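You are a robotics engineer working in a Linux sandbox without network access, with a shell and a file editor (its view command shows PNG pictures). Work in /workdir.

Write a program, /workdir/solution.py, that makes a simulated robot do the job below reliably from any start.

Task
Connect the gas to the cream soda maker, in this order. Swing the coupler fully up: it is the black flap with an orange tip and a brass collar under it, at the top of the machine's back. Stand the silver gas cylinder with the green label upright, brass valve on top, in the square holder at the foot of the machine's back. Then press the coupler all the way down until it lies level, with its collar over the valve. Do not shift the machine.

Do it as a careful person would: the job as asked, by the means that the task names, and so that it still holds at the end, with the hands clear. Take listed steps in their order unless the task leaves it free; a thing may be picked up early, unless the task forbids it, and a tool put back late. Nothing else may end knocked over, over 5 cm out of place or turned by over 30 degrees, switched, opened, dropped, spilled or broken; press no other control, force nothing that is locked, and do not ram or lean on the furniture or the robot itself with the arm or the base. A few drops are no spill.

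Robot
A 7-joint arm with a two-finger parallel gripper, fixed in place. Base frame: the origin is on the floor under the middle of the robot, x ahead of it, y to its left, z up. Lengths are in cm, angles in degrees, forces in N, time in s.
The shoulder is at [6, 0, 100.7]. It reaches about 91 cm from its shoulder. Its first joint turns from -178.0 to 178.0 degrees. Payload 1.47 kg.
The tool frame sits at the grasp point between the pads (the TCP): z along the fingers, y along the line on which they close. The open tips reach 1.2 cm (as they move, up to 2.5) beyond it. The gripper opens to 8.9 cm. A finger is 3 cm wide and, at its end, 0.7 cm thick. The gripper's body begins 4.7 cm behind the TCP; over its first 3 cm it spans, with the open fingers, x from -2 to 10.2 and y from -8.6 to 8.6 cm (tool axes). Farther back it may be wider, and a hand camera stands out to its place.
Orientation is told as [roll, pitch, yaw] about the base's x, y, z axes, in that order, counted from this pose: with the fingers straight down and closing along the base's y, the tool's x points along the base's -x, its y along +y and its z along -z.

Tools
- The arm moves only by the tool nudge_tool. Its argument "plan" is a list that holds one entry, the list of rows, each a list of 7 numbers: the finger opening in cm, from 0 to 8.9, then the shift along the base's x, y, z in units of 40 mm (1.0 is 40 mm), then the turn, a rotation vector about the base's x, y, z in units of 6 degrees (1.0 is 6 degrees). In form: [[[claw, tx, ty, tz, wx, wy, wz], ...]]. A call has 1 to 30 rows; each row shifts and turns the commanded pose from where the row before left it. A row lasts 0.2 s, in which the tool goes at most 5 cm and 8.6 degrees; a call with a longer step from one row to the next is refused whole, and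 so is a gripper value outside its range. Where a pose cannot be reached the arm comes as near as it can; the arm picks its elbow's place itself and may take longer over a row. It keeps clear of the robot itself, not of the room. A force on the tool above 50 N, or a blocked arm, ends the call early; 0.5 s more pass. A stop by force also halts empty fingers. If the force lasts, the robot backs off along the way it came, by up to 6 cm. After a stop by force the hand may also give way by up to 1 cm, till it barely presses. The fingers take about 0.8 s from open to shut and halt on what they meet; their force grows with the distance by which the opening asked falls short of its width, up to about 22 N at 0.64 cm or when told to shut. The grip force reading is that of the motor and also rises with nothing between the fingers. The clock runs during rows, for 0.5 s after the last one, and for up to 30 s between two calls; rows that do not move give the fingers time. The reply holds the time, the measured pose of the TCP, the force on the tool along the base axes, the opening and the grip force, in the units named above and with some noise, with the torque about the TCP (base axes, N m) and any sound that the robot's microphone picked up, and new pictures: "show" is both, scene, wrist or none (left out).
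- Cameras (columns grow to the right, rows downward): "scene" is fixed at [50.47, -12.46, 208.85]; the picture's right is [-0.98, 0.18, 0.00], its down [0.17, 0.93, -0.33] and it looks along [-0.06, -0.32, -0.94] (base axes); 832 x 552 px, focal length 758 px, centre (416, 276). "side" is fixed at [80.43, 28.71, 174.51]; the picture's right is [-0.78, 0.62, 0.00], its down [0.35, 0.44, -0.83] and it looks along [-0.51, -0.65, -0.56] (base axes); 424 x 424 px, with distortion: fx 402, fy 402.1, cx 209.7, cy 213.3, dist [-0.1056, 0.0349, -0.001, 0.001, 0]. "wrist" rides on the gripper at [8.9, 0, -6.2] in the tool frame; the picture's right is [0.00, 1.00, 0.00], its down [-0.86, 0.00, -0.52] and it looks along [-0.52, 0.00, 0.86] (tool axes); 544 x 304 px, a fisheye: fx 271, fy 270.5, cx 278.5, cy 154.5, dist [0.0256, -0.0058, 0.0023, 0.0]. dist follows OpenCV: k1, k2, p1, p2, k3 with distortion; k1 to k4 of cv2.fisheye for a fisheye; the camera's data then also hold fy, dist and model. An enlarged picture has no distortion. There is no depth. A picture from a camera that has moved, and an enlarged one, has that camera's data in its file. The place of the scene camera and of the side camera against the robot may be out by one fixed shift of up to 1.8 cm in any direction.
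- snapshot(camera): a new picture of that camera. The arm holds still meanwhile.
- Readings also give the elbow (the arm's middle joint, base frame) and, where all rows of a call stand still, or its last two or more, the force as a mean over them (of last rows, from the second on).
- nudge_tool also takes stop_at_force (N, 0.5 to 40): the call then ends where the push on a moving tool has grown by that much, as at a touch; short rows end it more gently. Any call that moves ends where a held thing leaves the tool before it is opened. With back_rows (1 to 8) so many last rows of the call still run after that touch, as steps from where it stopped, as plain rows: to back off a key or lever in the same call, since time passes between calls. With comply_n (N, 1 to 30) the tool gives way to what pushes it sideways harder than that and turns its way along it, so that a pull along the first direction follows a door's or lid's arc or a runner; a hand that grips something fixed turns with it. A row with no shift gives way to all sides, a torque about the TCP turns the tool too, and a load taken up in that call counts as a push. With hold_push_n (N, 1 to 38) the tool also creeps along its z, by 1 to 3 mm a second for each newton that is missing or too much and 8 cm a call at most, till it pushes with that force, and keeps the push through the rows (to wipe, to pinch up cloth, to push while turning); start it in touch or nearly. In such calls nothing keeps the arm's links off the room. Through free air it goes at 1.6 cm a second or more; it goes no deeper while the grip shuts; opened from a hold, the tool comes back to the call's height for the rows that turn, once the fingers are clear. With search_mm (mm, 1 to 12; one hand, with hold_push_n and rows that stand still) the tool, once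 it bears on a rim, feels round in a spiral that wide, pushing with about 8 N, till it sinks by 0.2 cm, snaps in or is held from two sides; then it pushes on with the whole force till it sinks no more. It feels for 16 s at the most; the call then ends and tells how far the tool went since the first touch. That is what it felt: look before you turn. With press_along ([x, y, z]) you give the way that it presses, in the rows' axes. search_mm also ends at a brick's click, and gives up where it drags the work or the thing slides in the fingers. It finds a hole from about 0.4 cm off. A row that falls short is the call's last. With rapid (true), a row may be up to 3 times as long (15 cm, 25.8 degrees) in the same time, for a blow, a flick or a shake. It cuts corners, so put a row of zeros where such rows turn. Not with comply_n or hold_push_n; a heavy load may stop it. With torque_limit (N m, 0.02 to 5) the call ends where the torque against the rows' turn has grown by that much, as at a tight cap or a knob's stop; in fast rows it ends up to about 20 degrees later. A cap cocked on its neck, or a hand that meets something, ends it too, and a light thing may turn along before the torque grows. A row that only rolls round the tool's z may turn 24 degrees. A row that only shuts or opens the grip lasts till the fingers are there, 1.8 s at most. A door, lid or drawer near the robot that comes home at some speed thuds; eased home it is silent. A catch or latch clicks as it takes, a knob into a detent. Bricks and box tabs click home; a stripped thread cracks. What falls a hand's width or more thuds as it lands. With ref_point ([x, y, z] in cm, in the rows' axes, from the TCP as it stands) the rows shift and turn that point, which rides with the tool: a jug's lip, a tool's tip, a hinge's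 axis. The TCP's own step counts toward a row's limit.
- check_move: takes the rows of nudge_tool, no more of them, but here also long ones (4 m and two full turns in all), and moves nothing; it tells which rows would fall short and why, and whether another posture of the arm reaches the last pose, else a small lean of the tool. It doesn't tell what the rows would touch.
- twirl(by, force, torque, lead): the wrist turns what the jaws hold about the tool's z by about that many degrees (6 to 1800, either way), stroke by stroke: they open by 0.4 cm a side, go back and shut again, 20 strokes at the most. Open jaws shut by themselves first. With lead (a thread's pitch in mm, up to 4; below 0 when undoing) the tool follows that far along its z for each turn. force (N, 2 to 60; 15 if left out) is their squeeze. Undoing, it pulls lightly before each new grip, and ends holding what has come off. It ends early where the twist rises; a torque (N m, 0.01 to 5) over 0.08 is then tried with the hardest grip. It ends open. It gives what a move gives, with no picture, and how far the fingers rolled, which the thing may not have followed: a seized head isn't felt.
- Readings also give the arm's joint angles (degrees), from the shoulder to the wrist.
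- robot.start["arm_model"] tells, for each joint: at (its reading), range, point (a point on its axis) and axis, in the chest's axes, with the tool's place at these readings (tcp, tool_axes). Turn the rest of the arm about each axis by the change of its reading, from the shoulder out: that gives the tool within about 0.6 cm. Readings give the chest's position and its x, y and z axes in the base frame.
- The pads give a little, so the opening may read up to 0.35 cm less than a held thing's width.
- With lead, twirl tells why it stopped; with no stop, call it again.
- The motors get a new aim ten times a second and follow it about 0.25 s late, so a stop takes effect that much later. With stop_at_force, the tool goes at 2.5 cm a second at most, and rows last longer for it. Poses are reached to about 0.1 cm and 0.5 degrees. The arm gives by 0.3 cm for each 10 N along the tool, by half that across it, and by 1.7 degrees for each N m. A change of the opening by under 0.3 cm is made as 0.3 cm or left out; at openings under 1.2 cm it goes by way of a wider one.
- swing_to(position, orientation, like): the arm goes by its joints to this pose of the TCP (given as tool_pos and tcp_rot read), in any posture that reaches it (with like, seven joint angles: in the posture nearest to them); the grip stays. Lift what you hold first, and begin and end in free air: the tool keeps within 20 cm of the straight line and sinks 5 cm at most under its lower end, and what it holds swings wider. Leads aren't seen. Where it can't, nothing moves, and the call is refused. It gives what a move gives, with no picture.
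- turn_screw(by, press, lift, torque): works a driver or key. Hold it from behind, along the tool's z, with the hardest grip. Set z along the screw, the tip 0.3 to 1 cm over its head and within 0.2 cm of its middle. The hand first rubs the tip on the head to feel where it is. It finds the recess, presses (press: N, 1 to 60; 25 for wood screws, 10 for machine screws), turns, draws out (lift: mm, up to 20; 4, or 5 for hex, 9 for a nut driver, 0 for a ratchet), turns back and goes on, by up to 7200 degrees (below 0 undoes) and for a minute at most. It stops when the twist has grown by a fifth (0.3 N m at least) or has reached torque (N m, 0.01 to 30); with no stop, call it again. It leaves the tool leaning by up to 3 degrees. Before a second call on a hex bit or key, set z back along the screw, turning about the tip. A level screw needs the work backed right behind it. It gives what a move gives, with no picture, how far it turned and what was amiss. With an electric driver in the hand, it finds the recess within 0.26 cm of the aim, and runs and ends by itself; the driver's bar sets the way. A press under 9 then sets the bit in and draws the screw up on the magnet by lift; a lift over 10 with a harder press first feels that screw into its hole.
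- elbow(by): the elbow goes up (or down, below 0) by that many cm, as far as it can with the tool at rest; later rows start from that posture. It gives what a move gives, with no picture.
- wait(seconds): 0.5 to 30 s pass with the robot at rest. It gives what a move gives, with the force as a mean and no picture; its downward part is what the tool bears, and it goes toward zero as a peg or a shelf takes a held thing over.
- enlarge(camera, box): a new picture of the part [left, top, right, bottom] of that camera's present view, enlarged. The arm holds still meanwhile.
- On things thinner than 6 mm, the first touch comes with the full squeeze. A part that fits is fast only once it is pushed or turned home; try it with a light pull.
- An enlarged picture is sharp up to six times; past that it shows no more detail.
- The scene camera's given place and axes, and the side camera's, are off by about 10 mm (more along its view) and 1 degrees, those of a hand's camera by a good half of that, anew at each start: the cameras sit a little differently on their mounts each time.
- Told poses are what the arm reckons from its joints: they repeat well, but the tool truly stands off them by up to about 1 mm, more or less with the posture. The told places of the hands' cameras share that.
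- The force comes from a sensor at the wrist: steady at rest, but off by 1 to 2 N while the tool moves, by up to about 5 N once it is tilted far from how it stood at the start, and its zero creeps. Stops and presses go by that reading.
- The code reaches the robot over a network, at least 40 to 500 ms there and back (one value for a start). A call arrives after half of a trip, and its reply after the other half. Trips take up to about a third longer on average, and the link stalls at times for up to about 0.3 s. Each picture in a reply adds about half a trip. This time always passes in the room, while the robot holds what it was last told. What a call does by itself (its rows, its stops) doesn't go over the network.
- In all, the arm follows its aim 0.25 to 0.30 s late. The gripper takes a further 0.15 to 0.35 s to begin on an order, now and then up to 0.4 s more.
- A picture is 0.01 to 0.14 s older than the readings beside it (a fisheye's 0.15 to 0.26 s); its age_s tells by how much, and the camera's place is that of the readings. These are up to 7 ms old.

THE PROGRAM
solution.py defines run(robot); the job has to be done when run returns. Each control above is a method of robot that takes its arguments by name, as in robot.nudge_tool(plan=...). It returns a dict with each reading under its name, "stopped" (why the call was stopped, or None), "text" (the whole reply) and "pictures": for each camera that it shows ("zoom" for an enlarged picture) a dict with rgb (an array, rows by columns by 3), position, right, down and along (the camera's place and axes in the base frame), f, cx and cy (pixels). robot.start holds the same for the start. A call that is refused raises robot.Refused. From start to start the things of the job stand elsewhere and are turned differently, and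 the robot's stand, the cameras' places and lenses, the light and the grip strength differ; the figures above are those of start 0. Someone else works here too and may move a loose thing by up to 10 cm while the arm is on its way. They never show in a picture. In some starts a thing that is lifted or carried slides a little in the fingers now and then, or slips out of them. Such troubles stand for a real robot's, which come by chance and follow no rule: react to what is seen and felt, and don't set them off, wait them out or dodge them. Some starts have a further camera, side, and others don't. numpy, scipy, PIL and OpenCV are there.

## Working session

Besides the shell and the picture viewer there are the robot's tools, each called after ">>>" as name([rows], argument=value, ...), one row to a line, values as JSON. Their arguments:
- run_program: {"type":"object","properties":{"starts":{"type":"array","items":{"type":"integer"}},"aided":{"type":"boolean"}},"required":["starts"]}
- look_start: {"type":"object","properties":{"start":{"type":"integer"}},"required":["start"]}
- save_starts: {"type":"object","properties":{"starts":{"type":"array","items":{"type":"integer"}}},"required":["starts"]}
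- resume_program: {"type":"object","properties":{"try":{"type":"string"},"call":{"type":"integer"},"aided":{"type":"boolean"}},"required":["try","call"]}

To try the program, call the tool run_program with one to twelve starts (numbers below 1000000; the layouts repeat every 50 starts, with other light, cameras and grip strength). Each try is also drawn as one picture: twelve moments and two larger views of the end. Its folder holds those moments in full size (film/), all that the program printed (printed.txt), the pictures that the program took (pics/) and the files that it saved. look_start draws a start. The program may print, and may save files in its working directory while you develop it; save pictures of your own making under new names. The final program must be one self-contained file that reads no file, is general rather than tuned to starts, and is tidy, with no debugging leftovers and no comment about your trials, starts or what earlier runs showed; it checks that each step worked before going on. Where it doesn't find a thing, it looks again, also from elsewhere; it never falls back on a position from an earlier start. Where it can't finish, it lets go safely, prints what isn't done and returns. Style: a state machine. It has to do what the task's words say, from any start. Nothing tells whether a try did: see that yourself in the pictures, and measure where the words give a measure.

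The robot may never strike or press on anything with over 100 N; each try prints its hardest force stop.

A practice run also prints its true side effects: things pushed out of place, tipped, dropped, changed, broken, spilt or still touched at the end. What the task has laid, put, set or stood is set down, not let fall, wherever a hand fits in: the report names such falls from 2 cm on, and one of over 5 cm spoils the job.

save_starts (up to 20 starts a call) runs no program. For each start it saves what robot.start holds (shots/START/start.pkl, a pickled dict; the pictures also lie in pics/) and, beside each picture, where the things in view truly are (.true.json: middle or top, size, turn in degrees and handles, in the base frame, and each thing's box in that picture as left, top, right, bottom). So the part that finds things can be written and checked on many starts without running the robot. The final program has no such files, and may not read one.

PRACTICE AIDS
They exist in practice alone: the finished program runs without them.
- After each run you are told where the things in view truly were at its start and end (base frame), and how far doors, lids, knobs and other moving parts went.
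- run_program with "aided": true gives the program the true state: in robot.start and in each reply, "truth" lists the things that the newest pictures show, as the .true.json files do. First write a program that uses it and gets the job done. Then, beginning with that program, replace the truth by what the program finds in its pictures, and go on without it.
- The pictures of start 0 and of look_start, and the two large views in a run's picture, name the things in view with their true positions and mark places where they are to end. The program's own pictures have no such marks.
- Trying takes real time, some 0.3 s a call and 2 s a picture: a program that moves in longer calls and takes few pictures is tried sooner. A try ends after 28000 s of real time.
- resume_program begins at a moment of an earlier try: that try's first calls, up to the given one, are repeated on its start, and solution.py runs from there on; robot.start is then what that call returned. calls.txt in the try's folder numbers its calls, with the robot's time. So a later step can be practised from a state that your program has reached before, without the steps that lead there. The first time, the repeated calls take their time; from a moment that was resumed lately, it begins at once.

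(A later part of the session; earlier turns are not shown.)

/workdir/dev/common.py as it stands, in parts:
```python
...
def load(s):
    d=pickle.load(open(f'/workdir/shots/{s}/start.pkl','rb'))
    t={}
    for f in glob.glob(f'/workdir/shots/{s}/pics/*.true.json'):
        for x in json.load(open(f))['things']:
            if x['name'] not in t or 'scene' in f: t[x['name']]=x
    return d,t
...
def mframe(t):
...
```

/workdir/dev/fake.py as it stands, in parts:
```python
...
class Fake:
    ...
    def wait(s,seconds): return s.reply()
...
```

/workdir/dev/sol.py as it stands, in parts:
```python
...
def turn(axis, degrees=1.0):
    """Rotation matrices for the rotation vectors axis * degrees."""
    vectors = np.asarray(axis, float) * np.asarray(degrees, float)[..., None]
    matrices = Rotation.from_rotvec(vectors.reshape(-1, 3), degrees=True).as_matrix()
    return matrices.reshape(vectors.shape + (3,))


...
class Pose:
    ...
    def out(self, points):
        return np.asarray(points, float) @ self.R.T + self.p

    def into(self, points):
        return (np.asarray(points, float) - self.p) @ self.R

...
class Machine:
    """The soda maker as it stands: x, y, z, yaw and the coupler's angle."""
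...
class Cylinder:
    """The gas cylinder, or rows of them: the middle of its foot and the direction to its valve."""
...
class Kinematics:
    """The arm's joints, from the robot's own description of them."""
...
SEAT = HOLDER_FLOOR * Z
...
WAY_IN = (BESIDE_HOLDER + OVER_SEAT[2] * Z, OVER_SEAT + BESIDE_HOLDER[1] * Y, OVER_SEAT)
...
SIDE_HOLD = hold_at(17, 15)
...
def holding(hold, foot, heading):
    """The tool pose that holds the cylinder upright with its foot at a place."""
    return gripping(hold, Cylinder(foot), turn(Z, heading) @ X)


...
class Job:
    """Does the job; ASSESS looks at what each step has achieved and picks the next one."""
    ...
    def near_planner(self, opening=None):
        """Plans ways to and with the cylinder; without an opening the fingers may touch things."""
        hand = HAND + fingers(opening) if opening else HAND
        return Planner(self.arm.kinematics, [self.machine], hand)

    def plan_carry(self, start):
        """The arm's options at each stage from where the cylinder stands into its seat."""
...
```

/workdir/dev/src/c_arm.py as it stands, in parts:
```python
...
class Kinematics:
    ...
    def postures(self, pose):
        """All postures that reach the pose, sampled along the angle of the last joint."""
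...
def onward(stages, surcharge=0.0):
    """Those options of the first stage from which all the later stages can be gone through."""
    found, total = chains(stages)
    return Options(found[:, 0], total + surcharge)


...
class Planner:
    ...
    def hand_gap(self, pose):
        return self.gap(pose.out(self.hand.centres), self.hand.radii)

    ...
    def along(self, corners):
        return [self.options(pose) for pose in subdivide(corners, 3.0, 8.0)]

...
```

```bash
cd /workdir/dev; cat src/b_shapes.py; cat fake.py; cat dbg.py; cat dig.py
```

```text
# ------------------------------------------------------------------------------------------------
# Shapes of the machine, the cylinder and the hand
# ------------------------------------------------------------------------------------------------

class Edges:
    """Samples of an outline: places, directions along and across it, and whether each one shows.

    Where `sign` is set, the picture is brighter (+1) or darker (-1) on the side `across` points to.
    """

    def __init__(self, points, along, across, shown=True, sign=0.0):
        self.points, self.along, self.across = np.broadcast_arrays(points, along, across)
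        self.shown = np.broadcast_to(shown, self.points.shape[:-1])
        self.sign = np.broadcast_to(sign, self.points.shape[:-1])

    @staticmethod
    def line(start, end, across, sign=0.0):
        start, end = np.array(start, float), np.array(end, float)
        share = np.linspace(0.06, 0.94, int(norm(end - start) / 0.7))[:, None]
        return Edges(start + share * (end - start), unit(end - start), across, True, sign)

    @staticmethod
    def join(parts):
        vectors = [np.concatenate([getattr(part, name) for part in parts], -2)
                   for name in ("points", "along", "across")]
        flags = [np.concatenate([getattr(part, name) for part in parts], -1)
                 for name in ("shown", "sign")]
        return Edges(*vectors, *flags)

    @staticmethod
    def stack(parts):
        return Edges(*map(np.stack, zip(*(part.fields() for part in parts))))

    def fields(self):
        return self.points, self.along, self.across, self.shown, self.sign

    def picked(self, index):
        return Edges(*(field[index] for field in self.fields()))

    def placed(self, pose):
        return Edges(pose.out(self.points), self.along @ pose.R.T, self.across @ pose.R.T,
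                     self.shown, self.sign)


class Box:
    """A box along the axes of its frame, with rounded edges."""

    def __init__(self, low, high, radius=0.0, sign=0.0):
        self.low, self.high = np.array(low, float), np.array(high, float)
        self.radius, self.sign = radius, sign
        middle, half = (self.low + self.high) / 2, (self.high - self.low) / 2 - radius
        rows = []
        for k, first, second in itertools.product(range(3), (-1, 1), (-1, 1)):
            along, a, b = np.roll(np.eye(3), -k, axis=0) * [[1], [first], [second]]
            count = int(2 * half[k] / 0.7)
            rows += [(middle + half * (a + b + along * ((2 * i + 1) / count - 1)), along, a, b)
                     for i in range(count)]
        self.core, self.along, self.face_a, self.face_b = np.swapaxes(rows, 0, 1)

    def outline(self, eye):
        across = unit(np.cross(self.along, eye - self.core))
        across *= np.sign(dot(across, self.face_a + self.face_b))[:, None]
        shown = (dot(across, self.face_a) >= 0) & (dot(across, self.face_b) >= 0)
        return Edges(self.core + self.radius * across, self.along, across, shown, self.sign)

    def hides(self, eye, points):
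        inset = 0.05 + 0.3 * self.radius
        rays = points - eye + 1e-9
        a, b = (self.low + inset - eye) / rays, (self.high - inset - eye) / rays
        enters, leaves = np.minimum(a, b).max(-1), np.maximum(a, b).min(-1)
        return (enters < leaves) & (enters < 1) & (leaves > 0)

    def distance(self, points):
        beyond = np.maximum(self.low + self.radius - points, points - self.high + self.radius)
        return norm(np.maximum(beyond, 0)) - self.radius


class Balls:
    """A solid that is covered by balls, each given as x, y, z and radius."""

    def __init__(self, rows):
        self.rows = np.array(rows, float)
        self.centres, self.radii = self.rows[:, :3], self.rows[:, 3]

    def __add__(self, other):
        return Balls(np.vstack([self.rows, other.rows]))

    def placed(self, pose):
        return Balls(np.column_stack([pose.out(self.centres), self.radii]))

    def hides(self, eye, points):
        rays, offsets = points - eye, self.centres - eye
        depth = unit(rays) @ offsets.T
        hit = dot(offsets, offsets) - depth ** 2 < self.radii ** 2
        return (hit & (depth > 0) & (depth < norm(rays)[..., None])).any(-1)

    def distance(self, points):
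        gaps = cdist(points.reshape(-1, 3), self.centres) - self.radii
        return gaps.min(1).reshape(points.shape[:-1])


class Lathe:
    """A turned shape: pieces of wall ((height, radius) at both ends, samples) and rims."""

    def __init__(self, walls, rims):
        rows = [(h0 + s * (h1 - h0), r0 + s * (r1 - r0), (r1 - r0) / (h1 - h0), side)
                for (h0, r0), (h1, r1), count in walls
                for s in np.linspace(0.08, 0.92, count) for side in (-1, 1)]
        self.walls, self.rims = np.array(rows).T, rims

    def outline(self, eye, foot, axis):
        """The outline from the eye; foot and axis may hold many placings at once."""
        foot, axis = (v[..., None, :] for v in np.broadcast_arrays(foot, axis))
        rise = dot(eye - foot, axis)
        offset = eye - foot - rise[..., None] * axis
        near, distance = unit(offset), np.maximum(norm(offset), 1e-6)
        side = np.cross(axis, near)
        height, radius, slope, hand = self.walls
        cosine = (radius + slope * (rise - height)) / distance
        sine = hand * np.sqrt(np.maximum(1 - cosine ** 2, 0))
        out = near * cosine[..., None] + side * sine[..., None]
        parts = [Edges(foot + axis * height[:, None] + out * radius[:, None],
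                       unit(axis + out * slope[:, None]), out, np.abs(cosine) < 0.95)]
        for height, radius, facing, steepness in self.rims:
            arc = np.linspace(-1.2, 1.2, 7)[:, None]
            out = facing * (near * np.cos(arc) + side * np.sin(arc))
            parts.append(Edges(foot + axis * height + out * radius, np.cross(axis, out), out,
                               rise - height > steepness * distance))
        return Edges.join(parts)


def holder_edges():
    lines = [Edges.line((x, 4.5, 2), (x, 4.5, 12), X * np.sign(x)) for x in (-4.55, 4.55)]
    for x, y, z, sign in ((4.55, 4.5, 12, 0), (3.8, 3.75, 12, 1), (4.55, 4.5, 2, -1)):
        lines += [Edges.line((-x, -3, z), (-x, y, z), -X, sign),
                  Edges.line((x, -3, z), (x, y, z), X, sign),
                  Edges.line((-x, y, z), (x, y, z), Y, sign)]
    return Edges.join(lines)


# The worktop, and the camera mast on the robot's own stand, in the base frame.
TABLE_HEIGHT = 90.0
MAST = Balls([(-10.5, 15.5, z, 2.6) for z in range(80, 146, 3)] + [(-7, 20, 153, 10)])

# The machine's body, in the machine frame.
PLATE = Box((-6.9, -19.35, 0), (6.9, 5.4, 2), 0.6, sign=1)
COLUMN = Box((-5.47, -6.97, 0), (5.47, -3.98, 34), 1.3)
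HEAD = Box((-5.5, -17.45, 29.4), (5.5, -3.95, 35), 1.95)
NOZZLE = Box((-3.5, -19.5, 25.5), (3.5, -9, 30), 0.5)
BUTTON = Box((-2, -14.4, 34), (2, -10.4, 35.8), 0.5)
WALLS = (Box((-4.55, -4, 2), (-3.8, 4.5, 12)), Box((3.8, -4, 2), (4.55, 4.5, 12)),
         Box((-4.55, 3.75, 2), (4.55, 4.5, 12)))
HOLDER_EDGES = holder_edges()
HOLDER_FLOOR, HOLDER_RIM = 2.0, 12.0

# The arm works on its own side of the machine, and keeps out of whatever stands beyond it.
FAR_SIDE = Box((17, -70, 0), (90, 70, 45), 1.0)

# The coupler, in a frame on its hinge with y along the flap.
HINGE = np.array([0, -6.45, 35.7])
FLAP = Box((-1.95, -0.75, -0.6), (1.95, 8.97, 0.6), 0.38)
TIP = Box((-2, 8.6, -0.2), (2, 11.15, 0.65), 0.38)
COLLAR = Lathe([((-4.55, 2.45), (-1.2, 2.45), 5)], [(-4.55, 2.45, 1, -np.inf)])
COLLAR_BOX = Box((-2.45, 3.95, -4.55), (2.45, 8.85, 0), 1.2)
COLLAR_AT = np.array([0, 6.4, 0])
COUPLER_SHUT, COUPLER_OPEN = -3.0, 110.0

# The gas cylinder, from its foot up.
RADIUS, SHOULDER, NECK, LENGTH, VALVE_RADIUS = 3.0, 23.7, 27.0, 30.0, 1.06
VALVE_MIDDLE = 29.0
CYLINDER = Lathe(
    [((0, RADIUS), (12, RADIUS), 6), ((12, RADIUS), (SHOULDER, RADIUS), 12),
     ((SHOULDER, RADIUS), (NECK, 1.13), 6), ((NECK, VALVE_RADIUS), (LENGTH, VALVE_RADIUS), 4)],
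    [(LENGTH, VALVE_RADIUS, -1, -np.inf), (NECK, VALVE_RADIUS, 1, -np.inf),
     (SHOULDER, RADIUS, -1, 1.8), (0, RADIUS, 1, 0)])

# The arm, and the hand in the tool frame.
LINK_RADIUS = 7.5
WIDE_OPEN = 8.9
HAND_CAMERA = np.array([8.9, 0, -6.2])
HAND = Balls([(0, -2.2, -9.5, 4.3), (0, 2.2, -9.5, 4.3), (0, -2, -13, 4.5), (0, 2, -13, 4.5),
              (8.8, 0, -7.5, 3.2), (7, 0, -12, 3), (4.5, 0, -16, 3),
              (0, 0, -17, 5), (0, 0, -21, 5), (0, 0, -25, 5.5)])
PALM = Balls([(2, y, -5.2, 2.3) for y in (-3, -1, 1, 3)])


def fingers(opening):
    tip = 0.8 - 1.3 * (opening / WIDE_OPEN) ** 2
    rows = ((0.3, tip, 1.7), (0.8, -1.5, 1.9), (1.6, -3.6, 2.1), (1.9, -6.2, 2.4))
    return Balls([(0, side * (opening / 2 + y), z, r) for y, z, r in rows for side in (-1, 1)])


class Machine:
    """The soda maker as it stands: x, y, z, yaw and the coupler's angle."""

    def __init__(self, state):
        self.state = np.array(state, float)
        self.frame = Pose(self.state[:3], turn(Z, self.state[3]))
        self.angle = self.state[4]
        self.coupler = self.frame @ Pose(HINGE, turn(X, self.angle))
        self.solids = [(self.frame, box) for box in (PLATE, COLUMN, HEAD, NOZZLE, BUTTON, *WALLS)]
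        self.solids += [(self.coupler, box) for box in (FLAP, TIP, COLLAR_BOX)]

    def with_angle(self, angle):
        return Machine([*self.state[:4], angle])

    def body_outline(self, eye):
        eye = self.frame.into(eye)
        parts = [box.outline(eye) for box in (PLATE, COLUMN, HEAD)] + [HOLDER_EDGES]
        return Edges.join(parts).placed(self.frame)

    def coupler_outline(self, eye):
        eye = self.coupler.into(eye)
        parts = [FLAP.outline(eye), TIP.outline(eye), COLLAR.outline(eye, COLLAR_AT, Z)]
        return Edges.join(parts).placed(self.coupler)

    def outline(self, eye):
        return Edges.join([self.body_outline(eye), self.coupler_outline(eye)])

    def hides(self, eye, points):
        return np.any([box.hides(at.into(eye), at.into(points)) for at, box in self.solids], 0)

    def distance(self, points):
        solids = [*self.solids, (self.frame, FAR_SIDE)]
        return np.min([box.distance(at.into(points)) for at, box in solids], 0)


class Cylinder:
    """The gas cylinder, or rows of them: the middle of its foot and the direction to its valve."""

    def __init__(self, foot, axis=Z):
        self.foot, self.axis = np.asarray(foot, float), np.asarray(axis, float)

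    @property
    def lies(self):
        return tilt_of(self.axis) > 45

    def at(self, height):
        return self.foot + height * self.axis

    def placed(self, pose):
        return Cylinder(pose.out(self.foot), self.axis @ pose.R.T)

    def outline(self, eye):
        return CYLINDER.outline(eye, self.foot, self.axis)

    def balls(self):
        rows = [(h, RADIUS + 0.2) for h in np.linspace(2.5, SHOULDER - 0.7, 10)] + [(28.5, 1.7)]
        return Balls([(*self.at(height), radius) for height, radius in rows])


import sys, io, time, contextlib
from common import load, mframe
import sol
from sol import *
np.set_printoptions(precision=1,suppress=True,linewidth=200)
D=load(13)[0]
class Fake:
    class Refused(Exception): pass
    def __init__(s,m,cyl,verbose=False):
        s.start=D; s.K=Kinematics(D); s.q=np.array(D['joint angles'],float); s.pose,=s.K.poses([s.q]); s.m=m; s.cyl=cyl; s.held=None; s.w=8.9; s.v=verbose; s.worst=99; s.n=0; s.trav=0
    def reply(s,stopped=None):
        e=Rotation.from_matrix(s.pose.R@Arm.FINGERS_DOWN).as_euler('xyz',degrees=True); s.n+=1
        if s.held: s.cyl=s.held.placed(s.pose)
        if s.v: print('  ',s.m.frame.into(s.pose.p),s.q.round(),stopped or '')
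        return {'tool_pos':s.pose.p,'tcp_rot':e,'joint angles':s.q,'force':[0,0,-10.5*bool(s.held and abs(s.pose.p[2]-s.z0)>.3)],'torque':[0,0,0],'width':s.w,'stopped':stopped}
    def wait(s,seconds): return s.reply()
    def swing_to(s,position,like,orientation):
        s.trav+=np.abs(s.q-like).max(); s.q=np.array(like); s.pose,=s.K.poses([s.q]); return s.reply()
    def nudge_tool(s,plan,stop_at_force=None):
        for r in plan[0]:
            if r[0]==0 and s.w>6.5:
                h=s.cyl.placed(s.pose.inverse())
                if norm(np.cross(h.foot,h.axis))<1: s.held=h; s.w=5.95; s.z0=s.pose.p[2]
                else: s.w=0
            elif r[0]>0: s.held=None; s.w=r[0]
            if not any(r[1:]): continue
            p=Pose(s.pose.p+4*np.array(r[1:4]),turn(r[4:],6)@s.pose.R); q=s.q.copy()
            for it in range(30):
                P=s.K.poses(np.vstack([q,q+.01*np.eye(7)])); err=np.array([np.r_[p.p-x.p,.3*turn_between(x.R,p.R)] for x in P])
                if norm(err[0])<.01: break
                J=(err[0]-err[1:]).T/.01*np.where(np.minimum(q-s.K.limits[:,0],s.K.limits[:,1]-q)<1,.01,1); q=np.clip(q+J.T@np.linalg.solve(J@J.T+1e-4*np.eye(6),err[0]),*s.K.limits.T)
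            if norm(err[0])>.1: print('rows fell short',s.m.frame.into(p.p),s.q); return s.reply()
            s.q=q; s.pose=p
            if s.held and stop_at_force:
                f=s.m.frame.into(p.out(s.held.foot))
                if s.held.placed(p).lies:
                    if f[2]<2.9: return s.reply('force')
                elif f[2]<(2 if np.abs(f[:2]).max()<1 else 0): return s.reply('force')
            if s.w==0 and stop_at_force==3: s.m=s.m.with_angle(110)
            if s.w==0 and stop_at_force==22: s.m=s.m.with_angle(-.6); return s.reply('force')
        return s.reply()
def trial(yaw,sx,sy,cx,cy,lying=None,verbose=False):
    o=np.array([6,0,90.])-turn(Z,yaw)@[sx,sy,0]; m=Machine([*o,yaw,-3])
    c=Cylinder(m.frame.out([cx,cy,0])) if lying is None else Cylinder([-15,0,3],X).placed(m.frame@Pose([cx,cy,0],turn(Z,lying)))
    R=Fake(m,c,verbose)
    sol.find_machine=lambda v:R.m; sol.find_cylinder=lambda v,m:R.cyl
    sol.track_body=lambda v,m,o:m; sol.track_coupler=lambda v,m,o:m.with_angle(R.m.angle)
    sol.fit_cylinder=lambda v,m,g:(R.cyl,float(norm(g.foot-R.cyl.foot)<2))
    sol.find_hold=lambda *a:None; Eyes.take=lambda s,c:None; Eyes.look=lambda s,*c:[None]; Eyes.calibrate=lambda s,p,g,o:g
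    j=Job(R); b=io.StringIO(); t=time.time()
    with contextlib.redirect_stdout(sys.stdout if verbose else b): j.run()
    out=[l for l in b.getvalue().split('\n') if l and not l.startswith('Done')]
    print('OK  ' if j.connected else 'FAIL',(yaw,sx,sy,cx,cy,lying),'calls',R.n,'swung %.0f'%R.trav,'%.0fs'%(time.time()-t),j.visits[State.DRAG_OUT]*'D',out[:2],flush=True)
if __name__=='__main__':
    rng=np.random.default_rng(int(sys.argv[1])); mode=sys.argv[3] if len(sys.argv)>3 else ''
    for k in range(int(sys.argv[2])):
        yaw=int(rng.choice([-25,20,65,110,110]))
        while 1:
            sx,sy=int(rng.uniform(-69,-48)),int(rng.uniform(4,42))
            if 54<np.hypot(sx,sy)<75 and (yaw<100 or sx<-57): break
        while 1:
            cx,cy=int(rng.uniform(-38,8)),int(rng.uniform(-35,0))
            if room_beside_machine(np.array([cx,cy,0.]))>1.5 and (cx<-7 or cy<-22) and np.hypot(cx-sx,cy-sy)<82: break
        h=None
        while mode:
            h=int(rng.uniform(-180,180)); cx,cy=(np.array([-14.5,1.2])+rng.uniform(15,22)*(turn(Z,h)@X)[:2]+rng.normal(0,5,2)).astype(int).tolist()
            P=np.array([cx,cy,0])+np.linspace(-15,12,10)[:,None]*(turn(Z,h)@X)
            if room_beside_machine(P).min()>0 and cx>-38: break
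        trial(yaw,sx,sy,cx,cy,h)


# ---- development harness ----
import pickle, time, traceback, sys, io
np.set_printoptions(precision=2, suppress=True, linewidth=200)
LOG = dict(pics=[], truth={}, job=None, state=None)
HOOK = dict(no_side=False)
def _rel(p):
    m = LOG['job'].machine
    return m.frame.into(p) if m else p
class Spy:
    def __init__(s, robot):
        s.robot = robot; s.start = dict(robot.start); s.Refused = robot.Refused; s.n = 0; s.see(robot.start)
        if HOOK['no_side']: s.start['pictures'] = {k: v for k, v in s.start['pictures'].items() if k != 'side'}
    def see(s, r):
        for x in r.get('truth') or []: LOG['truth'][x['name']] = x
    def __getattr__(s, name):
        def call(**kw):
            try: r = getattr(s.robot, name)(**kw)
            except s.Refused as e:
                print('   REFUSED', name, e, np.round(kw.get('like', []))); raise
            s.n += 1; s.see(r); j = LOG['job']; a = j.arm
            if name == 'enlarge':
                LOG['pics'].append(dict(camera=kw['camera'], data=r['pictures']['zoom'], p=a.pose.p, R=a.pose.R, joints=a.joints, opening=a.opening, state=LOG['state'], truth=r.get('truth'), n=s.n,
                    mounts=dict(j.eyes.mounts), machine=j.machine.state if j.machine else None, cyl=(j.cylinder.foot, j.cylinder.axis) if j.cylinder else None))
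                c = [x for x in r.get('truth') or [] if x['name'] == 'spare gas cylinder']
                print(f'   #{s.n} pic {len(LOG["pics"])-1}', kw['camera'], *(('true cyl', _rel(np.array(c[0]['centre'])), 'tilt', c[0]['tilt'], 'in hand', a.pose.into(c[0]['centre'])) if c else ()))
            elif 'tool_pos' in r:
                q = np.array(r['joint angles'])
                extra = f"off-like {np.abs(q-kw['like']).max():.0f} {np.round(kw['like']) if np.abs(q-kw['like']).max()>5 else ''}" if 'like' in kw else f"rows {len(kw['plan'][0])}" if 'plan' in kw else ''
                pl = Planner(a.kinematics, [j.machine] * bool(j.machine) + ([j.cylinder.balls()] if j.cylinder else []), HAND); pp, RR, pts = a.kinematics.forward(q[None])
                g = pl.arm_gaps(Pose(pp[0], RR[0]).out(HAND.centres), pts)[0]
                print(f"   #{s.n} {name[:5]} t={r['time_s']:.1f}", _rel(np.array(r['tool_pos'])), q.round().astype(int), 'gap %.1f' % g, 'F', np.array(r['force']).round(1), 'T', np.array(r['torque']), 'w', r['width'], extra, (r.get('stopped') or '')[:70], r.get('heard') or '')
            return r
        return call
def _wrap_state(name):
    f = getattr(Job, name)
    def g(self):
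        LOG['state'] = name; print('==', name); t = time.process_time()
        r = f(self)
        print('   ->', r, 'machine', self.machine.state if self.machine else None, 'cyl', (self.cylinder.foot, _rel(self.cylinder.foot), self.cylinder.axis) if self.cylinder else None, 'cpu %.1f' % (time.process_time() - t))
        return r
    setattr(Job, name, g)
for _s in State: _wrap_state(_s.name.lower())
_fit = fit
def fit(scene, *a, **k):
    r = _fit(scene, *a, **k)
    print('      fit', scene.__qualname__.replace('.<locals>.scene', ''), r.state, 'shares', r.shares)
    return r
_evidence = evidence
def evidence(views, cylinder, shares, screens):
    r = _evidence(views, cylinder, shares, screens)
    print('        evidence', '+'.join(v.picture.camera for v in views), _rel(cylinder.foot), 'lies' * cylinder.lies, round(float(r), 2))
    return r
def _hooks(job):
    import zlib
    rng = np.random.default_rng(zlib.crc32(str(job.arm.joints.round()).encode()) + HOOK.get('seed', 0))
    a = job.arm
    if HOOK.get('drop'):
        # test only: let the cylinder fall once, somewhere on the way up or in
        def carry():
            del job.carry
            low, rising = job.route
            a.carry(job.planner(), [*low, onward(rising)]); a.carry(job.planner(), rising[1:])
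            kind = HOOK['drop'] if HOOK['drop'] is not True else rng.choice(['topple', 'rim', 'in'])
            if kind == 'topple':
                a.move([job.carrying(BESIDE_HOLDER + 2.0 * Z)], 6)
                way = job.machine.frame.R @ turn(Z, rng.uniform(60, 290)) @ X
                foot = a.commanded.out(job.hold.foot)
                a.line([Pose(foot, turn(np.cross(Z, way), 17)) @ Pose(-foot) @ a.commanded], 6)
                a.set_fingers(WIDE_OPEN); job.withdraw(((8, 4), (10, 14)))
            else:
                a.move([job.carrying(WAY_IN[1] + ((rng.uniform(-10, -3), 0, 0) if kind == 'rim' else (0, -1, 0)))], 6)
                a.set_fingers(7.0); a.set_fingers(0)
            print('HOOK dropped', kind)
            if HOOK.get('tour'):
                job.clear_hand(); a.read(job.robot.wait(seconds=4)); job.eyes.look()
                for k in range(len(VANTAGES)):
                    job.visits[State.LOOK_AROUND] = k + 1
                    try: job.look_around(); job.eyes.look()
                    except Setback as e: print('tour', k, e)
                return State.FINISH
            raise Setback('test drop')
        job.carry = carry
    if HOOK.get('stale'):
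        # test only: the belief is off, as if the thing had been moved after it was last seen
        kind = rng.choice(['lift_coupler', 'press_coupler']) if HOOK['stale'] is True else HOOK['stale']
        def stale():
            delattr(job, kind)
            while True:
                off = turn(Z, rng.uniform(0, 360)) @ X * rng.uniform(1.5, 10 if kind == 'pick_up' else 7)
                if kind != 'pick_up' or room_beside_machine(job.machine.frame.into(job.cylinder.foot + off)) > 2: break
            if kind == 'pick_up': job.cylinder = Cylinder(job.cylinder.foot + off)
            else: job.machine = Machine(job.machine.state + np.r_[off, 0, 0])
            print('HOOK stale', kind, off @ job.machine.frame.R)
            return getattr(job, kind)()
        setattr(job, kind, stale)
def run(robot):
    out = sys.stdout; buf = sys.stdout = io.StringIO()
    job = LOG['job'] = Job(Spy(robot))
    _hooks(job)
    try: job.run()
    except Exception: print(traceback.format_exc())
    finally:
        sys.stdout = out; open('full.txt', 'w').write(buf.getvalue())
        print('\n'.join(l for l in buf.getvalue().split('\n') if l and not l.startswith('   ') and not l.startswith('=='))[-900:])
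        print(' '.join(l[3:] for l in buf.getvalue().split('\n') if l.startswith('==')))
        for x in LOG['pics']: x['data'] = {**x['data'], 'rgb': cv2.imencode('.png', x['data']['rgb'])[1]}
        pickle.dump(dict(pics=LOG['pics'], start={k: v for k, v in robot.start.items() if k != 'pictures'}), open('log.pkl', 'wb'))
import sys,re,glob,numpy as np
def nums(s): return [float(x) for x in re.findall(r'-?\d+\.?\d*',s)]
for d in sorted(sum((glob.glob(f'/workdir/runs/{a}*') for a in sys.argv[1:]),[]),key=lambda d:(d.split('/')[-1][:3],int(d.split('start')[1]))):
    try: T=open(d+'/full.txt').read()
    except OSError: continue
    gaps=[float(x) for x in re.findall(r' gap (-?\d+\.\d)',T)]
    off=[int(x) for x in re.findall(r'off-like (\d+)',T)]
    def sh(name): return [nums(x) for x in re.findall(r'fit '+name+r' .*shares \[(.*)\]',T)]
    tb=[max(x) for x in sh('track_body')]; tc=[max(x) for x in sh('track_coupler')]
    cal=sh('Eyes.calibrate')
    sl=[(round(nums(a)[0],1),round(nums(a)[1]),float(b)) for a,b in re.findall(r'fit find_hold \[(.*)\] shares \[(.*)\]',T)]
    sl2=[max(sl[i:i+5],key=lambda x:x[2])[::2] for i in range(0,len(sl),5)]
    ang=[round(nums(a)[0],1) for a in re.findall(r'fit track_coupler \[(.*?)\]',T)]
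    pk=T.split('== pick_up')[1].split('==')[0] if '== pick_up' in T else ''
    ev=re.findall(r'evidence wrist .* (\S+)$',pk,re.M)
    print(d.split('/')[-1],'gap',min(gaps),'off>10:',[o for o in off if o>10],'ref',T.count('REFUSED'),'body %.2f cpl %.2f'%(min(tb,default=0),min(tc,default=0)),'cal %.2f'%min(cal[-1] if cal else [0]),ang,'ev',min(ev,default=0),'slide',sl2,'side' if ' side' in T else '',T.count('thud')*'THUD')
```

```bash
cd /workdir/dev; cat > r34.py <<'E'
from fake import *
import sys
yaw,sx,sy,cx,cy=map(float,sys.argv[1:6])
o=np.array([6,0,90.])-turn(Z,yaw)@[sx,sy,0]; m=Machine([*o,yaw,110])
c=Cylinder(m.frame.out([cx,cy,0]))
R=Fake(m,c); j=Job(R); j.machine=m; j.cylinder=c
print(o,c.foot)
frame=m.frame
for h in range(-130,-39,9):
    way=[frame@holding(SIDE_HOLD,f,h) for f in (*WAY_IN,SEAT)]
    st=j.near_planner().along(way)
    print(h,[len(s.cost) for s in st],[len(j.arm.kinematics.postures(p)) for p in way],[round(float(j.near_planner().hand_gap(p)),1) for p in way],len(onward(st).cost))
low,rising=j.plan_carry(frame.into(c.foot))
print([len(s.cost) for s in low],[len(s.cost) for s in rising])
print(len(onward(rising).cost),len(onward(low).cost),len(onward(low+rising).cost))
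E
OMP_NUM_THREADS=1 python r34.py -70 -72 4 -28 -16; ls /workdir/runs | tail -12; cat /workdir/runs/032*start34/printed.txt | head; ls /workdir/shots | tr '\n' ' '
```

```text
[ 26.9 -69.   90. ] [  2.3 -48.2  90. ]
-130 [0, 0, 0, 0, 0, 0, 0, 0, 0, 0, 0, 0] [0, 0, 0, 0] [7.2, -4.3, -4.3, -4.3] 0
-121 [0, 0, 0, 0, 0, 0, 0, 0, 0, 0, 0, 0] [0, 0, 0, 0] [8.5, -1.1, -1.1, -1.1] 0
-112 [0, 0, 0, 0, 0, 0, 0, 0, 0, 0, 0, 0] [0, 0, 0, 0] [9.8, 2.3, 2.3, 2.3] 0
-103 [0, 0, 0, 0, 0, 0, 0, 0, 0, 0, 0, 0] [0, 0, 0, 0] [11.0, 6.0, 5.9, 6.0] 0
-94 [99, 0, 0, 0, 0, 0, 0, 0, 0, 0, 0, 0] [99, 0, 0, 0] [12.0, 7.2, 6.0, 6.1] 0
-85 [102, 104, 77, 0, 0, 0, 0, 0, 0, 0, 0, 0] [108, 0, 0, 0] [13.0, 7.2, 6.0, 6.1] 0
-76 [91, 93, 108, 86, 0, 0, 0, 0, 0, 0, 70, 71] [107, 0, 0, 77] [13.9, 7.1, 5.9, 6.0] 0
-67 [110, 90, 89, 101, 94, 69, 73, 88, 92, 84, 81, 82] [133, 69, 73, 109] [14.6, 6.9, 5.7, 5.7] 87
-58 [178, 110, 83, 84, 107, 102, 100, 97, 97, 96, 92, 91] [202, 102, 101, 116] [15.0, 6.6, 5.4, 5.3] 79
-49 [189, 186, 136, 78, 86, 108, 108, 108, 104, 108, 100, 99] [212, 126, 128, 114] [15.3, 6.2, 5.0, 4.8] 83
-40 [191, 197, 223, 193, 87, 100, 108, 106, 105, 106, 224, 244] [206, 131, 141, 253] [15.5, 5.8, 4.6, 4.2] 91
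[4344, 4344, 4344, 4344, 4344, 4637, 4947, 5001, 4903, 4646, 4414, 4431, 4515] [4515, 4404, 4236, 4091, 3855, 3855, 3855, 3855, 3855, 0]
0 4311 0
031_start174
031_start178
032_start30
032_start31
032_start32
032_start33
032_start34
032_start35
032_start36
032_start37
032_start38
032_start39
Setback in PICK_UP: the place is out of the arm's reach
Setback in PICK_UP: the place is out of the arm's reach
Setback in PICK_UP: the place is out of the arm's reach
Setback in PICK_UP: the place is out of the arm's reach
Setback in PICK_UP: the place is out of the arm's reach
Setback in PICK_UP: the place is out of the arm's reach
Setback in PICK_UP: the place is out of the arm's reach
Setback in PICK_UP: the place is out of the arm's reach
Not done: standing the cylinder in the holder; pressing the coupler home.
0 1 10 100 101 102 103 104 105 106 107 108 109 11 12 13 14 15 16 17 18 19 2 20 21 22 23 24 25 26 27 28 29 3 4 5 50 51 52 53 54 55 56 57 58 59 6 60 61 62 63 64 65 66 67 68 69 7 70 71 72 73 74 75 76 77 78 79 8 9 
```

```bash
cd /workdir/dev; cat common.py; cat /workdir/runs/032*start32/calls.txt | sed -n '50,90p' | cut -c1-220
```

```text
import pickle, json, numpy as np, cv2, glob, os
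def load(s):
    d=pickle.load(open(f'/workdir/shots/{s}/start.pkl','rb'))
    t={}
    for f in glob.glob(f'/workdir/shots/{s}/pics/*.true.json'):
        for x in json.load(open(f))['things']:
            if x['name'] not in t or 'scene' in f: t[x['name']]=x
    return d,t
def sheet(ims,cols,path,scale=1.0):
    h=max(i.shape[0] for i in ims); w=max(i.shape[1] for i in ims)
    rows=(len(ims)+cols-1)//cols
    S=np.zeros((rows*h,cols*w,3),np.uint8)
    for k,i in enumerate(ims):
        S[(k//cols)*h:(k//cols)*h+i.shape[0],(k%cols)*w:(k%cols)*w+i.shape[1]]=i
    if scale!=1: S=cv2.resize(S,None,fx=scale,fy=scale,interpolation=cv2.INTER_AREA if scale<1 else cv2.INTER_CUBIC)
    cv2.imwrite(path,S[...,::-1])
def mframe(t):
    c=t['gas cylinder coupler']
    a=np.array(c['axis'][:2]); yaw=round(np.degrees(np.arctan2(a[1],a[0]))/5)*5
    if 'gas cylinder bay' in t: yaw=t['gas cylinder bay']['yaw']
    y=np.radians(yaw); R=np.array([[np.cos(y),-np.sin(y),0],[np.sin(y),np.cos(y),0],[0,0,1]])
    if 'gas cylinder bay' in t: o=np.array(t['gas cylinder bay']['top'])
    else: o=np.array(c['pivot'])+R@[0,6.42,0]
    o[2]=90
    return o,R,yaw
50 85.3 s enlarge
51 87.6 s nudge_tool
52 87.9 s enlarge
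53 90.0 s nudge_tool
54 92.3 s nudge_tool
55 94.0 s nudge_tool
56 96.8 s swing_to
57 98.1 s wait
58 98.4 s enlarge
59 100.1 s nudge_tool
60 101.6 s nudge_tool
61 104.8 s nudge_tool
62 105.1 s enlarge
63 105.6 s enlarge
64 106.0 s enlarge
65 112.2 s nudge_tool
66 117.8 s swing_to
67 119.2 s swing_to
68 119.5 s enlarge
69 122.6 s nudge_tool
70 122.9 s enlarge
71 125.6 s nudge_tool
72 125.9 s enlarge
73 128.2 s nudge_tool
74 128.4 s enlarge
75 130.5 s nudge_tool
76 132.9 s nudge_tool
77 135.1 s nudge_tool
78 137.9 s swing_to
79 139.1 s swing_to
80 140.3 s swing_to
81 141.6 s swing_to
82 143.3 s swing_to
83 144.6 s wait
84 146.4 s nudge_tool
85 149.3 s nudge_tool
86 149.6 s enlarge
87 150.1 s enlarge
88 150.5 s enlarge
89 157.6 s nudge_tool
90 158.9 s swing_to
```

```bash
cd /workdir/dev; cat > lay.py <<'E'
from common import *
import sol
from sol import *
for s in list(range(30))+[50,51,52,53,100,101]:
    d,t=load(s)
    o,R,yaw=mframe(t); K=Kinematics(d)
    sh=(K.shoulder-o)@R; c=t.get('spare gas cylinder')
    print(s,yaw,sh.round(),'dist %.0f'%np.hypot(*sh[:2]),((np.array(c['centre'])-o)@R).round() if c else None)
E
python lay.py
```

```text
0 -25.0 [-65.  10.  11.] dist 66 [ -7. -28.  15.]
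1 -25.0 [-62.   4.  11.] dist 62 [ -1. -28.  15.]
2 -25.0 [-57.  18.  11.] dist 60 [-20. -24.  15.]
3 20.0 [-55.  18.  11.] dist 58 [-21. -10.  15.]
4 65.0 [-58.  15.  11.] dist 60 [-29. -10.  15.]
5 65.0 [-61.  21.  11.] dist 65 [-26. -29.  15.]
6 20.0 [-60.  20.  11.] dist 63 [-34. -22.  15.]
7 -25.0 [-58.  29.  11.] dist 65 [-32. -25.  15.]
8 20.0 [-51.  28.  11.] dist 58 [-27. -16.  15.]
9 -25.0 [-61.  20.  11.] dist 65 [-23. -30.  15.]
10 -25.0 [-62.   4.  11.] dist 62 [-14. -32.  15.]
11 65.0 [-55.  24.  11.] dist 60 [-28. -22.  15.]
12 20.0 [-58.  25.  11.] dist 63 [-28. -29.  15.]
13 110.0 [-58.  13.  11.] dist 59 [-30. -27.  15.]
14 20.0 [-65.   6.  11.] dist 65 [-33. -28.  15.]
15 110.0 [-62.  30.  11.] dist 69 [-12. -24.  15.]
16 110.0 [-69.  27.  11.] dist 74 [-16. -33.  15.]
17 110.0 [-62.  30.  11.] dist 69 [-14. -27.  15.]
18 -25.0 [-58.  29.  11.] dist 65 [-19. -24.  15.]
19 -25.0 [-48.  42.  11.] dist 64 [-15. -27.  15.]
20 110.0 [-56.  33.  11.] dist 65 [-33. -22.  15.]
21 65.0 [-61.   5.  11.] dist 62 [-32. -25.  15.]
22 65.0 [-53.  13.  11.] dist 55 [-29. -12.  15.]
23 20.0 [-55.  18.  11.] dist 58 [-19. -26.  15.]
24 -25.0 [-55.  23.  11.] dist 60 [-29. -23.  15.]
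25 65.0 [-61.   5.  11.] dist 62 [-21. -23.  15.]
26 -25.0 [-58.  13.  11.] dist 60 [-29. -14.  15.]
27 20 [-61.  15.  11.] dist 63 [-34. -24.  15.]
28 -25.0 [-58.  29.  11.] dist 65 [ -4. -29.  15.]
29 20.0 [-58.   9.  11.] dist 59 [-21. -11.  15.]
50 -25.0 [-65.  10.  11.] dist 66 [ -7. -28.  15.]
51 -25.0 [-62.   4.  11.] dist 62 [ -1. -28.  15.]
52 -25.0 [-57.  18.  11.] dist 60 [-20. -24.  15.]
53 20.0 [-55.  18.  11.] dist 58 [-21. -10.  15.]
100 -25.0 [-65.  10.  11.] dist 66 [ -7. -28.  15.]
101 -25.0 [-62.   4.  11.] dist 62 [ -1. -28.  15.]
```

```bash
cd /workdir/dev; cp ../solution.py final_032.py; cat > probe.py <<'E'
import numpy as np
def show(tag, r):
    c = [x for x in r.get('truth') or [] if x['name'] == 'spare gas cylinder']
    print(tag, r.get('time_s'), r.get('tool_pos'), r.get('tcp_rot'), 'w', r.get('width'), 'F', r.get('force'), r.get('stopped'), [(x['centre'], x['tilt']) for x in c])
def run(robot):
    show('start', robot.start); print(robot.start['text'][:600])
    for k in range(4):
        show('snap', robot.snapshot(camera='wrist'))
    show('snap', robot.snapshot(camera='scene'))
    show('wait', robot.wait(seconds=2))
    show('snap', robot.snapshot(camera='scene'))
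E
cp probe.py ../solution.py
```

```text
(no output)
```

>>> resume_program(try="032_start32", call=82, aided=true)

```text
start 32: the program ran to its end; ended at 149 s after 7 calls; force stops 0; side effects: cylinder tipped; cylinder on the floor; picture: runs/033_start32/film.png
truly, at the start (base frame, cm): gas cylinder coupler middle [64.0, 0.9, 124.2], turned to -3.0 degrees (shut -3.0, open 110.0); spare gas cylinder middle [39.6, -15.0, 105.0], turned 61.0 degrees; gas cylinder bay top [63.8, 1.7, 92.0], turned 20.0 degrees; soda maker gas button middle [68.0, -10.0, 125.4], slid to -0.0 (shut 0.0, open 0.4); soda maker clamp middle [68.2, -10.6, 117.7], slid to 0.02 (shut 0.0, open 3.8); soda maker middle [66.1, -4.8, 107.5], turned 20.0 degrees
truly, at the end (base frame, cm): gas cylinder coupler middle [66.6, -4.7, 131.5], turned to 110.0 degrees (shut -3.0, open 110.0); spare gas cylinder middle [-0.2, -51.7, 3.0], turned -38.0 degrees; gas cylinder bay top [63.8, 1.9, 92.0], turned 23.0 degrees; soda maker middle [66.5, -4.4, 107.5], turned 23.0 degrees; soda maker clamp middle [69.0, -10.1, 117.6], slid to 0.09 (shut 0.0, open 3.8); soda maker gas button middle [68.7, -9.5, 125.4], slid to -0.0 (shut 0.0, open 0.4); walnut middle [71.6, 21.5, 92.1], turned 24.0 degrees; walnut middle [76.2, 20.9, 92.1], turned -44.0 degrees; walnut middle [71.4, 26.5, 92.1], turned 119.0 degrees; walnut middle [74.9, 24.6, 92.1], turned -1.0 degrees; notebook middle [41.5, 33.5, 90.6], turned -176.0 degrees; walnut middle [78.9, 24.0, 92.1], turned 93.0 degrees; walnut middle [81.7, 21.4, 92.1], turned -172.0 degrees; walnut middle [74.2, 29.5, 92.1], turned 165.0 degrees; walnut tray middle [78.0, 27.0, 91.7], turned 180.0 degrees; walnut middle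 [77.8, 27.9, 92.1], turned -105.0 degrees
truly, parts that move: gas cylinder coupler turns from -3 (shut) to 110 (open) degrees: -3 at the start, -3 to 110 on the way, 110 at the end; soda maker gas button slides from 0 (shut) to 4 (open) mm: -0 at the start, -0 to -0 on the way, -0 at the end; soda maker clamp slides from 0 (shut) to 38 (open) mm: 0.2 at the start, 0.2 to 0.9 on the way, 0.9 at the end
start 143.3 [49.49, -1.73, 110.65] [0.4, 75.1, 120.3] w 3.0 F [0.3, -0.3, -0.1] the held thing left the tool; the commanded pose is now the measured one [([59.2, -16.7, 96.4], 76)]
time_s: 143.3
tool_pos: [49.49, -1.73, 110.65]
tcp_rot: [0.4, 75.1, 120.3]
force: [0.3, -0.3, -0.1]
torque: [0.01, 0.0, 0.02]
width: 3.0
grip_force: 1.9
joint angles: [-9.2, -21.2, 33.1, 136.8, -70.0, 70.9, 115.0]
elbow: [0.11, 3.9, 129.6]
chest position: [-0.0, -0.0, 100.71]
chest axes: [[1.0, 0.0, 0.0], [0.0, 1.0, 0.0], [0.0, 0.0, 1.0]]
stopped: the held thing left the tool; the commanded pose is now the measured one
snap None None None w None F None None [([54.9, -23.1, 93.0], 90)]
snap None None None w None F None None [([46.5, -28.9, 93.0], 90)]
snap None None None w None F None None [([39.4, -33.9, 93.0], 90)]
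snap None None None w None F None None [([33.6, -38.0, 93.0], 90)]
snap None None None w None F None None [([28.0, -40.9, 92.0], 74)]
wait 148.3 [49.52, -1.71, 110.67] [0.5, 75.2, 120.5] w 0.0 F [0.0, 0.0, -0.1] None [([-0.2, -51.7, 3.0], 90)]
snap None None None w None F None None [([-0.2, -51.7, 3.0], 90)]
```

```bash
cd /workdir/runs; grep -l "left the tool" */full.txt */printed.txt 2>/dev/null | cut -d/ -f1 | sort -u | tr '\n' ' '; echo; for d in $(grep -l "left the tool" */full.txt | cut -d/ -f1); do grep -q HOOK $d/full.txt && continue; echo "=== $d"; grep -B3 -A6 -m1 "left the tool" $d/full.txt | grep -v "fit \|evidence" | cut -c1-210; done | head -120
```

```text
009_start16 017_start1 026_start100 026_start104 029_start123 032_start32 033_start32 
=== 017_start1
   #94 nudge t=144.1 [-14.72   1.12  20.54] [-78 -20  70 125 -61  71 113] gap 10.5 F [ -0.3   0.4 -10.4] T [ 0.05 -0.05  0.05] w 5.91 rows 4  
   -> State.CARRY machine [ 60.3  -29.76  90.29 -24.53 110.15] cyl None cpu 4.7
== carry
   #95 swing t=147.4 [-14.62   1.56  32.17] [-82 -27  67 111 -52  73  95] gap 9.9 F [-0.4  0.1 -0.2] T [-0.03 -0.04  0.06] w 3.89 off-like 0  the held thing left the tool; the commanded pose is now the measured
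Setback in CARRY: a swing ended early (the held thing left the tool; the commanded pose is now the measured one)
== recover
   #96 wait t=148.5 [-14.62   1.56  32.17] [-82 -27  67 111 -52  73  95] gap 9.9 F [-0.4  0.2  0.1] T [ 0.02 -0.04  0.05] w 0.0   
   #97 nudge t=148.8 [-14.62   1.56  32.17] [-82 -27  67 111 -52  73  95] gap 9.9 F [-0.4 -0.1  0. ] T [ 0.02 -0.04  0.05] w 0.0 rows 9 stopped in row 1: the held thing left the tool; the commanded pose is  
   -> State.ASSESS machine [ 60.3  -29.76  90.29 -24.53 110.15] cyl None cpu 0.0
== assess
=== 026_start100
   #108 pic 33 scene true cyl [-14.5    1.33  18.55] tilt 1 in hand [-1.83 -0.05  0.78]
   #109 pic 34 wrist true cyl [-14.5    1.33  18.55] tilt 1 in hand [-1.83 -0.05  0.78]
   #110 swing t=201.7 [-14.75   1.69  32.28] [  82   33 -111  112  -47   59   90] gap 10.9 F [-1.1  0.9 -0.1] T [-0.02 -0.04  0.17] w 4.93 off-like 2  the held thing left the tool; the commanded pose is now the
Setback in CARRY: a swing ended early (the held thing left the tool; the commanded pose is now the measured one)
== recover
   #111 wait t=203.0 [-14.74   1.68  32.24] [  82   33 -111  112  -47   59   90] gap 11.0 F [-1.1  1.  -0.1] T [-0.03 -0.04  0.18] w 0.0   
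   #112 nudge t=205.3 [-14.74   1.68  32.24] [  82   33 -111  112  -47   59   90] gap 11.0 F [-0.9  1.   0. ] T [-0.01 -0.03  0.15] w 7.67 rows 1  
   #113 nudge t=209.0 [-18.22  12.62  38.16] [  87   37 -108   99  -39   75   82] gap 10.4 F [-0.9  1.  -0.2] T [-0.03 -0.03  0.14] w 7.67 rows 10  
   -> State.ASSESS machine [ 60.51 -36.78  89.95 -24.76 110.5 ] cyl None cpu 0.0
=== 026_start104
   #66 pic 20 scene true cyl [-14.55   1.07  18.4 ] tilt 0 in hand [-1.89  0.06  1.04]
   #67 pic 21 wrist true cyl [-14.55   1.07  18.4 ] tilt 0 in hand [-1.89  0.06  1.04]
   #68 swing t=111.3 [-14.62   1.58  32.18] [ 40 -18  33 118 -67  81 101] gap 5.6 F [ 0.7  1.9 -0.1] T [-0.1   0.   -0.34] w 4.53 off-like 2  the held thing left the tool; the commanded pose is now the measured
Setback in CARRY: a swing ended early (the held thing left the tool; the commanded pose is now the measured one)
== recover
   #69 wait t=112.7 [-14.6    1.57  32.2 ] [ 40 -18  33 118 -67  81 101] gap 5.6 F [1.  1.6 0.1] T [-0.08  0.03 -0.3 ] w 0.0   
   #70 nudge t=114.5 [-14.61   1.57  32.2 ] [ 40 -18  33 118 -67  81 101] gap 5.6 F [0.8 1.6 0.5] T [-0.07  0.07 -0.29] w 7.68 rows 1  
   #71 nudge t=117.3 [-16.63  12.97  38.17] [ 42 -14  48 103 -64 102  97] gap 1.1 F [1.1 1.8 0.3] T [-0.08  0.06 -0.33] w 7.68 rows 9  
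   -> State.ASSESS machine [ 43.75  46.27  90.1   65.29 109.94] cyl None cpu 0.0
=== 029_start123
   #90 pic 32 wrist true cyl [-14.43   1.14  18.6 ] tilt 0 in hand [-1.77  0.03  0.92]
   #91 pic 33 side true cyl [-14.43   1.14  18.6 ] tilt 0 in hand [-1.77  0.03  0.92]
   #92 swing t=140.9 [-14.61   1.58  32.46] [ -3 -25  25 125 -67  75  99] gap 5.4 F [ 0.3  0.1 -0.9] T [-0.11 -0.06 -0.05] w 4.41 off-like 0  the held thing left the tool; the commanded pose is now the measured
Setback in CARRY: a swing ended early (the held thing left the tool; the commanded pose is now the measured one)
== recover
   #93 wait t=142.1 [-14.64   1.59  32.39] [ -3 -25  25 125 -67  75  99] gap 5.4 F [-0.4  0.  -0.5] T [-0.06 -0.06  0.04] w 0.0   
   #94 nudge t=144.8 [-14.63   1.6   32.31] [ -3 -25  25 125 -67  75  99] gap 5.4 F [-0.2  0.  -0.8] T [-0.09 -0.08  0.03] w 7.68 rows 1  
   #95 nudge t=147.3 [-16.73  12.97  38.34] [  0 -24  38 112 -60  94  94] gap 4.7 F [-0.2 -0.3 -0.6] T [-0.07 -0.07  0.06] w 7.68 rows 9  
   -> State.ASSESS machine [ 63.73   1.72  90.    20.24 110.  ] cyl None cpu 0.0
```

```bash
cd /workdir/runs; for d in 009_start16 017_start1 026_start100 026_start104 029_start123; do echo "=== $d"; f=$d/full.txt; [ -f $f ] || f=$d/printed.txt; awk '/left the tool/{g=1} g&&/true cyl/{print; n++; if(n>=1) exit}' $f | cut -c1-150; grep -m1 -B2 "left the tool" $f | cut -c1-200 | tail -2;  tail -3 $d/printed.txt | cut -c1-400; done; grep -c . 0*/calls.txt | wc -l
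```

```text
=== 009_start16
out [-20.  -24.3  20. ] e0.0 q [  40   17   29  101 -116   26  117] F [ -0.4  -0.4 -10.1] el [-62.  16.  37.] wr [-36.  -6.  30.] t 48.3 
STOP stopped in row 12: the held thing left the tool; the commanded pose is now the measured one
press -5 -3.0 [-1.8  4.9 37.5]  q [129  14 -36  87 100   2 -93] F [ 0.9 -2.   9. ] el [-57.  28.  38.] wr [-23.  19.  41.] t 95.7 
press -6 -3.0 [-1.8  4.9 37.5]  q [129  14 -36  87 101   3 -93] F [ 2.6 -3.6 12.4] el [-57.  28.  38.] wr [-23.  18.  41.] t 97.2 
off [-11.3   7.6  40.8]  q [114 -10 -15 114  46  -6 -48] F [ 0.1 -0.   0.4] el [-69.  26.  40.] wr [-34.  20.  40.] t 99.9 
=== 017_start1
   #98 pic 35 scene true cyl [-0.16 17.69  2.71] tilt 90 in hand [-31.29 -18.7   -2.92]
== carry
   #95 swing t=147.4 [-14.62   1.56  32.17] [-82 -27  67 111 -52  73  95] gap 9.9 F [-0.4  0.1 -0.2] T [-0.03 -0.04  0.06] w 3.89 off-like 0  the held thing left the tool; the commanded pose is now th
Setback in STAND_UP: the place is out of the arm's reach
Not done: standing the cylinder in the holder; pressing the coupler home.
locate survey assess lift_coupler assess pick_up carry set_in set_in recover assess pick_up carry recover assess stand_up recover assess stand_up recover assess stand_up recover assess stand_up recover assess stand_up recover assess finish
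=== 026_start100
   #114 pic 35 scene true cyl [-14.28   1.32  15.05] tilt 0 in hand [-19.32  -0.22  17.44]
      fit track_body [ 60.46 -36.8  -24.43] shares [0.89 0.88]
   #110 swing t=201.7 [-14.75   1.69  32.28] [  82   33 -111  112  -47   59   90] gap 10.9 F [-1.1  0.9 -0.1] T [-0.02 -0.04  0.17] w 4.93 off-like 2  the held thing left the tool; the commanded pose 
Setback in SET_IN: the cylinder has slid out of its place in the fingers
Not done: standing the cylinder in the holder; pressing the coupler home.
locate survey assess lift_coupler assess pick_up carry cross_rim recover assess stand_up assess pick_up carry recover assess pick_up carry cross_rim set_in set_in recover assess regrip recover assess regrip set_in recover assess pick_up carry cross_rim set_in set_in set_in set_in set_in finish
=== 026_start104
   #72 pic 22 scene true cyl [-8.36 20.65  2.9 ] tilt 90 in hand [-35.71  -9.32   3.09]
      fit track_body [43.74 46.28 65.3 ] shares [0.86 0.65]
   #68 swing t=111.3 [-14.62   1.58  32.18] [ 40 -18  33 118 -67  81 101] gap 5.6 F [ 0.7  1.9 -0.1] T [-0.1   0.   -0.34] w 4.53 off-like 2  the held thing left the tool; the commanded pose is now th
Setback in CROSS_RIM: the cylinder does not pass over the holder's rim
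Not done: standing the cylinder in the holder; pressing the coupler home.
locate survey assess lift_coupler assess look_around assess pick_up carry recover assess pick_up recover assess stand_up assess pick_up carry cross_rim recover assess pick_up carry cross_rim recover assess pick_up carry cross_rim set_in set_in set_in set_in set_in set_in set_in set_in finish
=== 029_start123
   #96 pic 34 scene true cyl [-13.57   1.14  15.  ] tilt 0 in hand [-19.42  -0.92  17.79]
      fit track_body [63.72  1.72 20.29] shares [0.87 0.81 0.94]
   #92 swing t=140.9 [-14.61   1.58  32.46] [ -3 -25  25 125 -67  75  99] gap 5.4 F [ 0.3  0.1 -0.9] T [-0.11 -0.06 -0.05] w 4.41 off-like 0  the held thing left the tool; the commanded pose is now th
Setback in CARRY: a swing ended early (the held thing left the tool; the commanded pose is now the measured one)
Done: the gas is connected; the machine is 0.0 cm from where it was.
locate survey assess lift_coupler assess pick_up recover assess pick_up carry recover assess pick_up carry cross_rim set_in assess press_coupler assess finish
131
```

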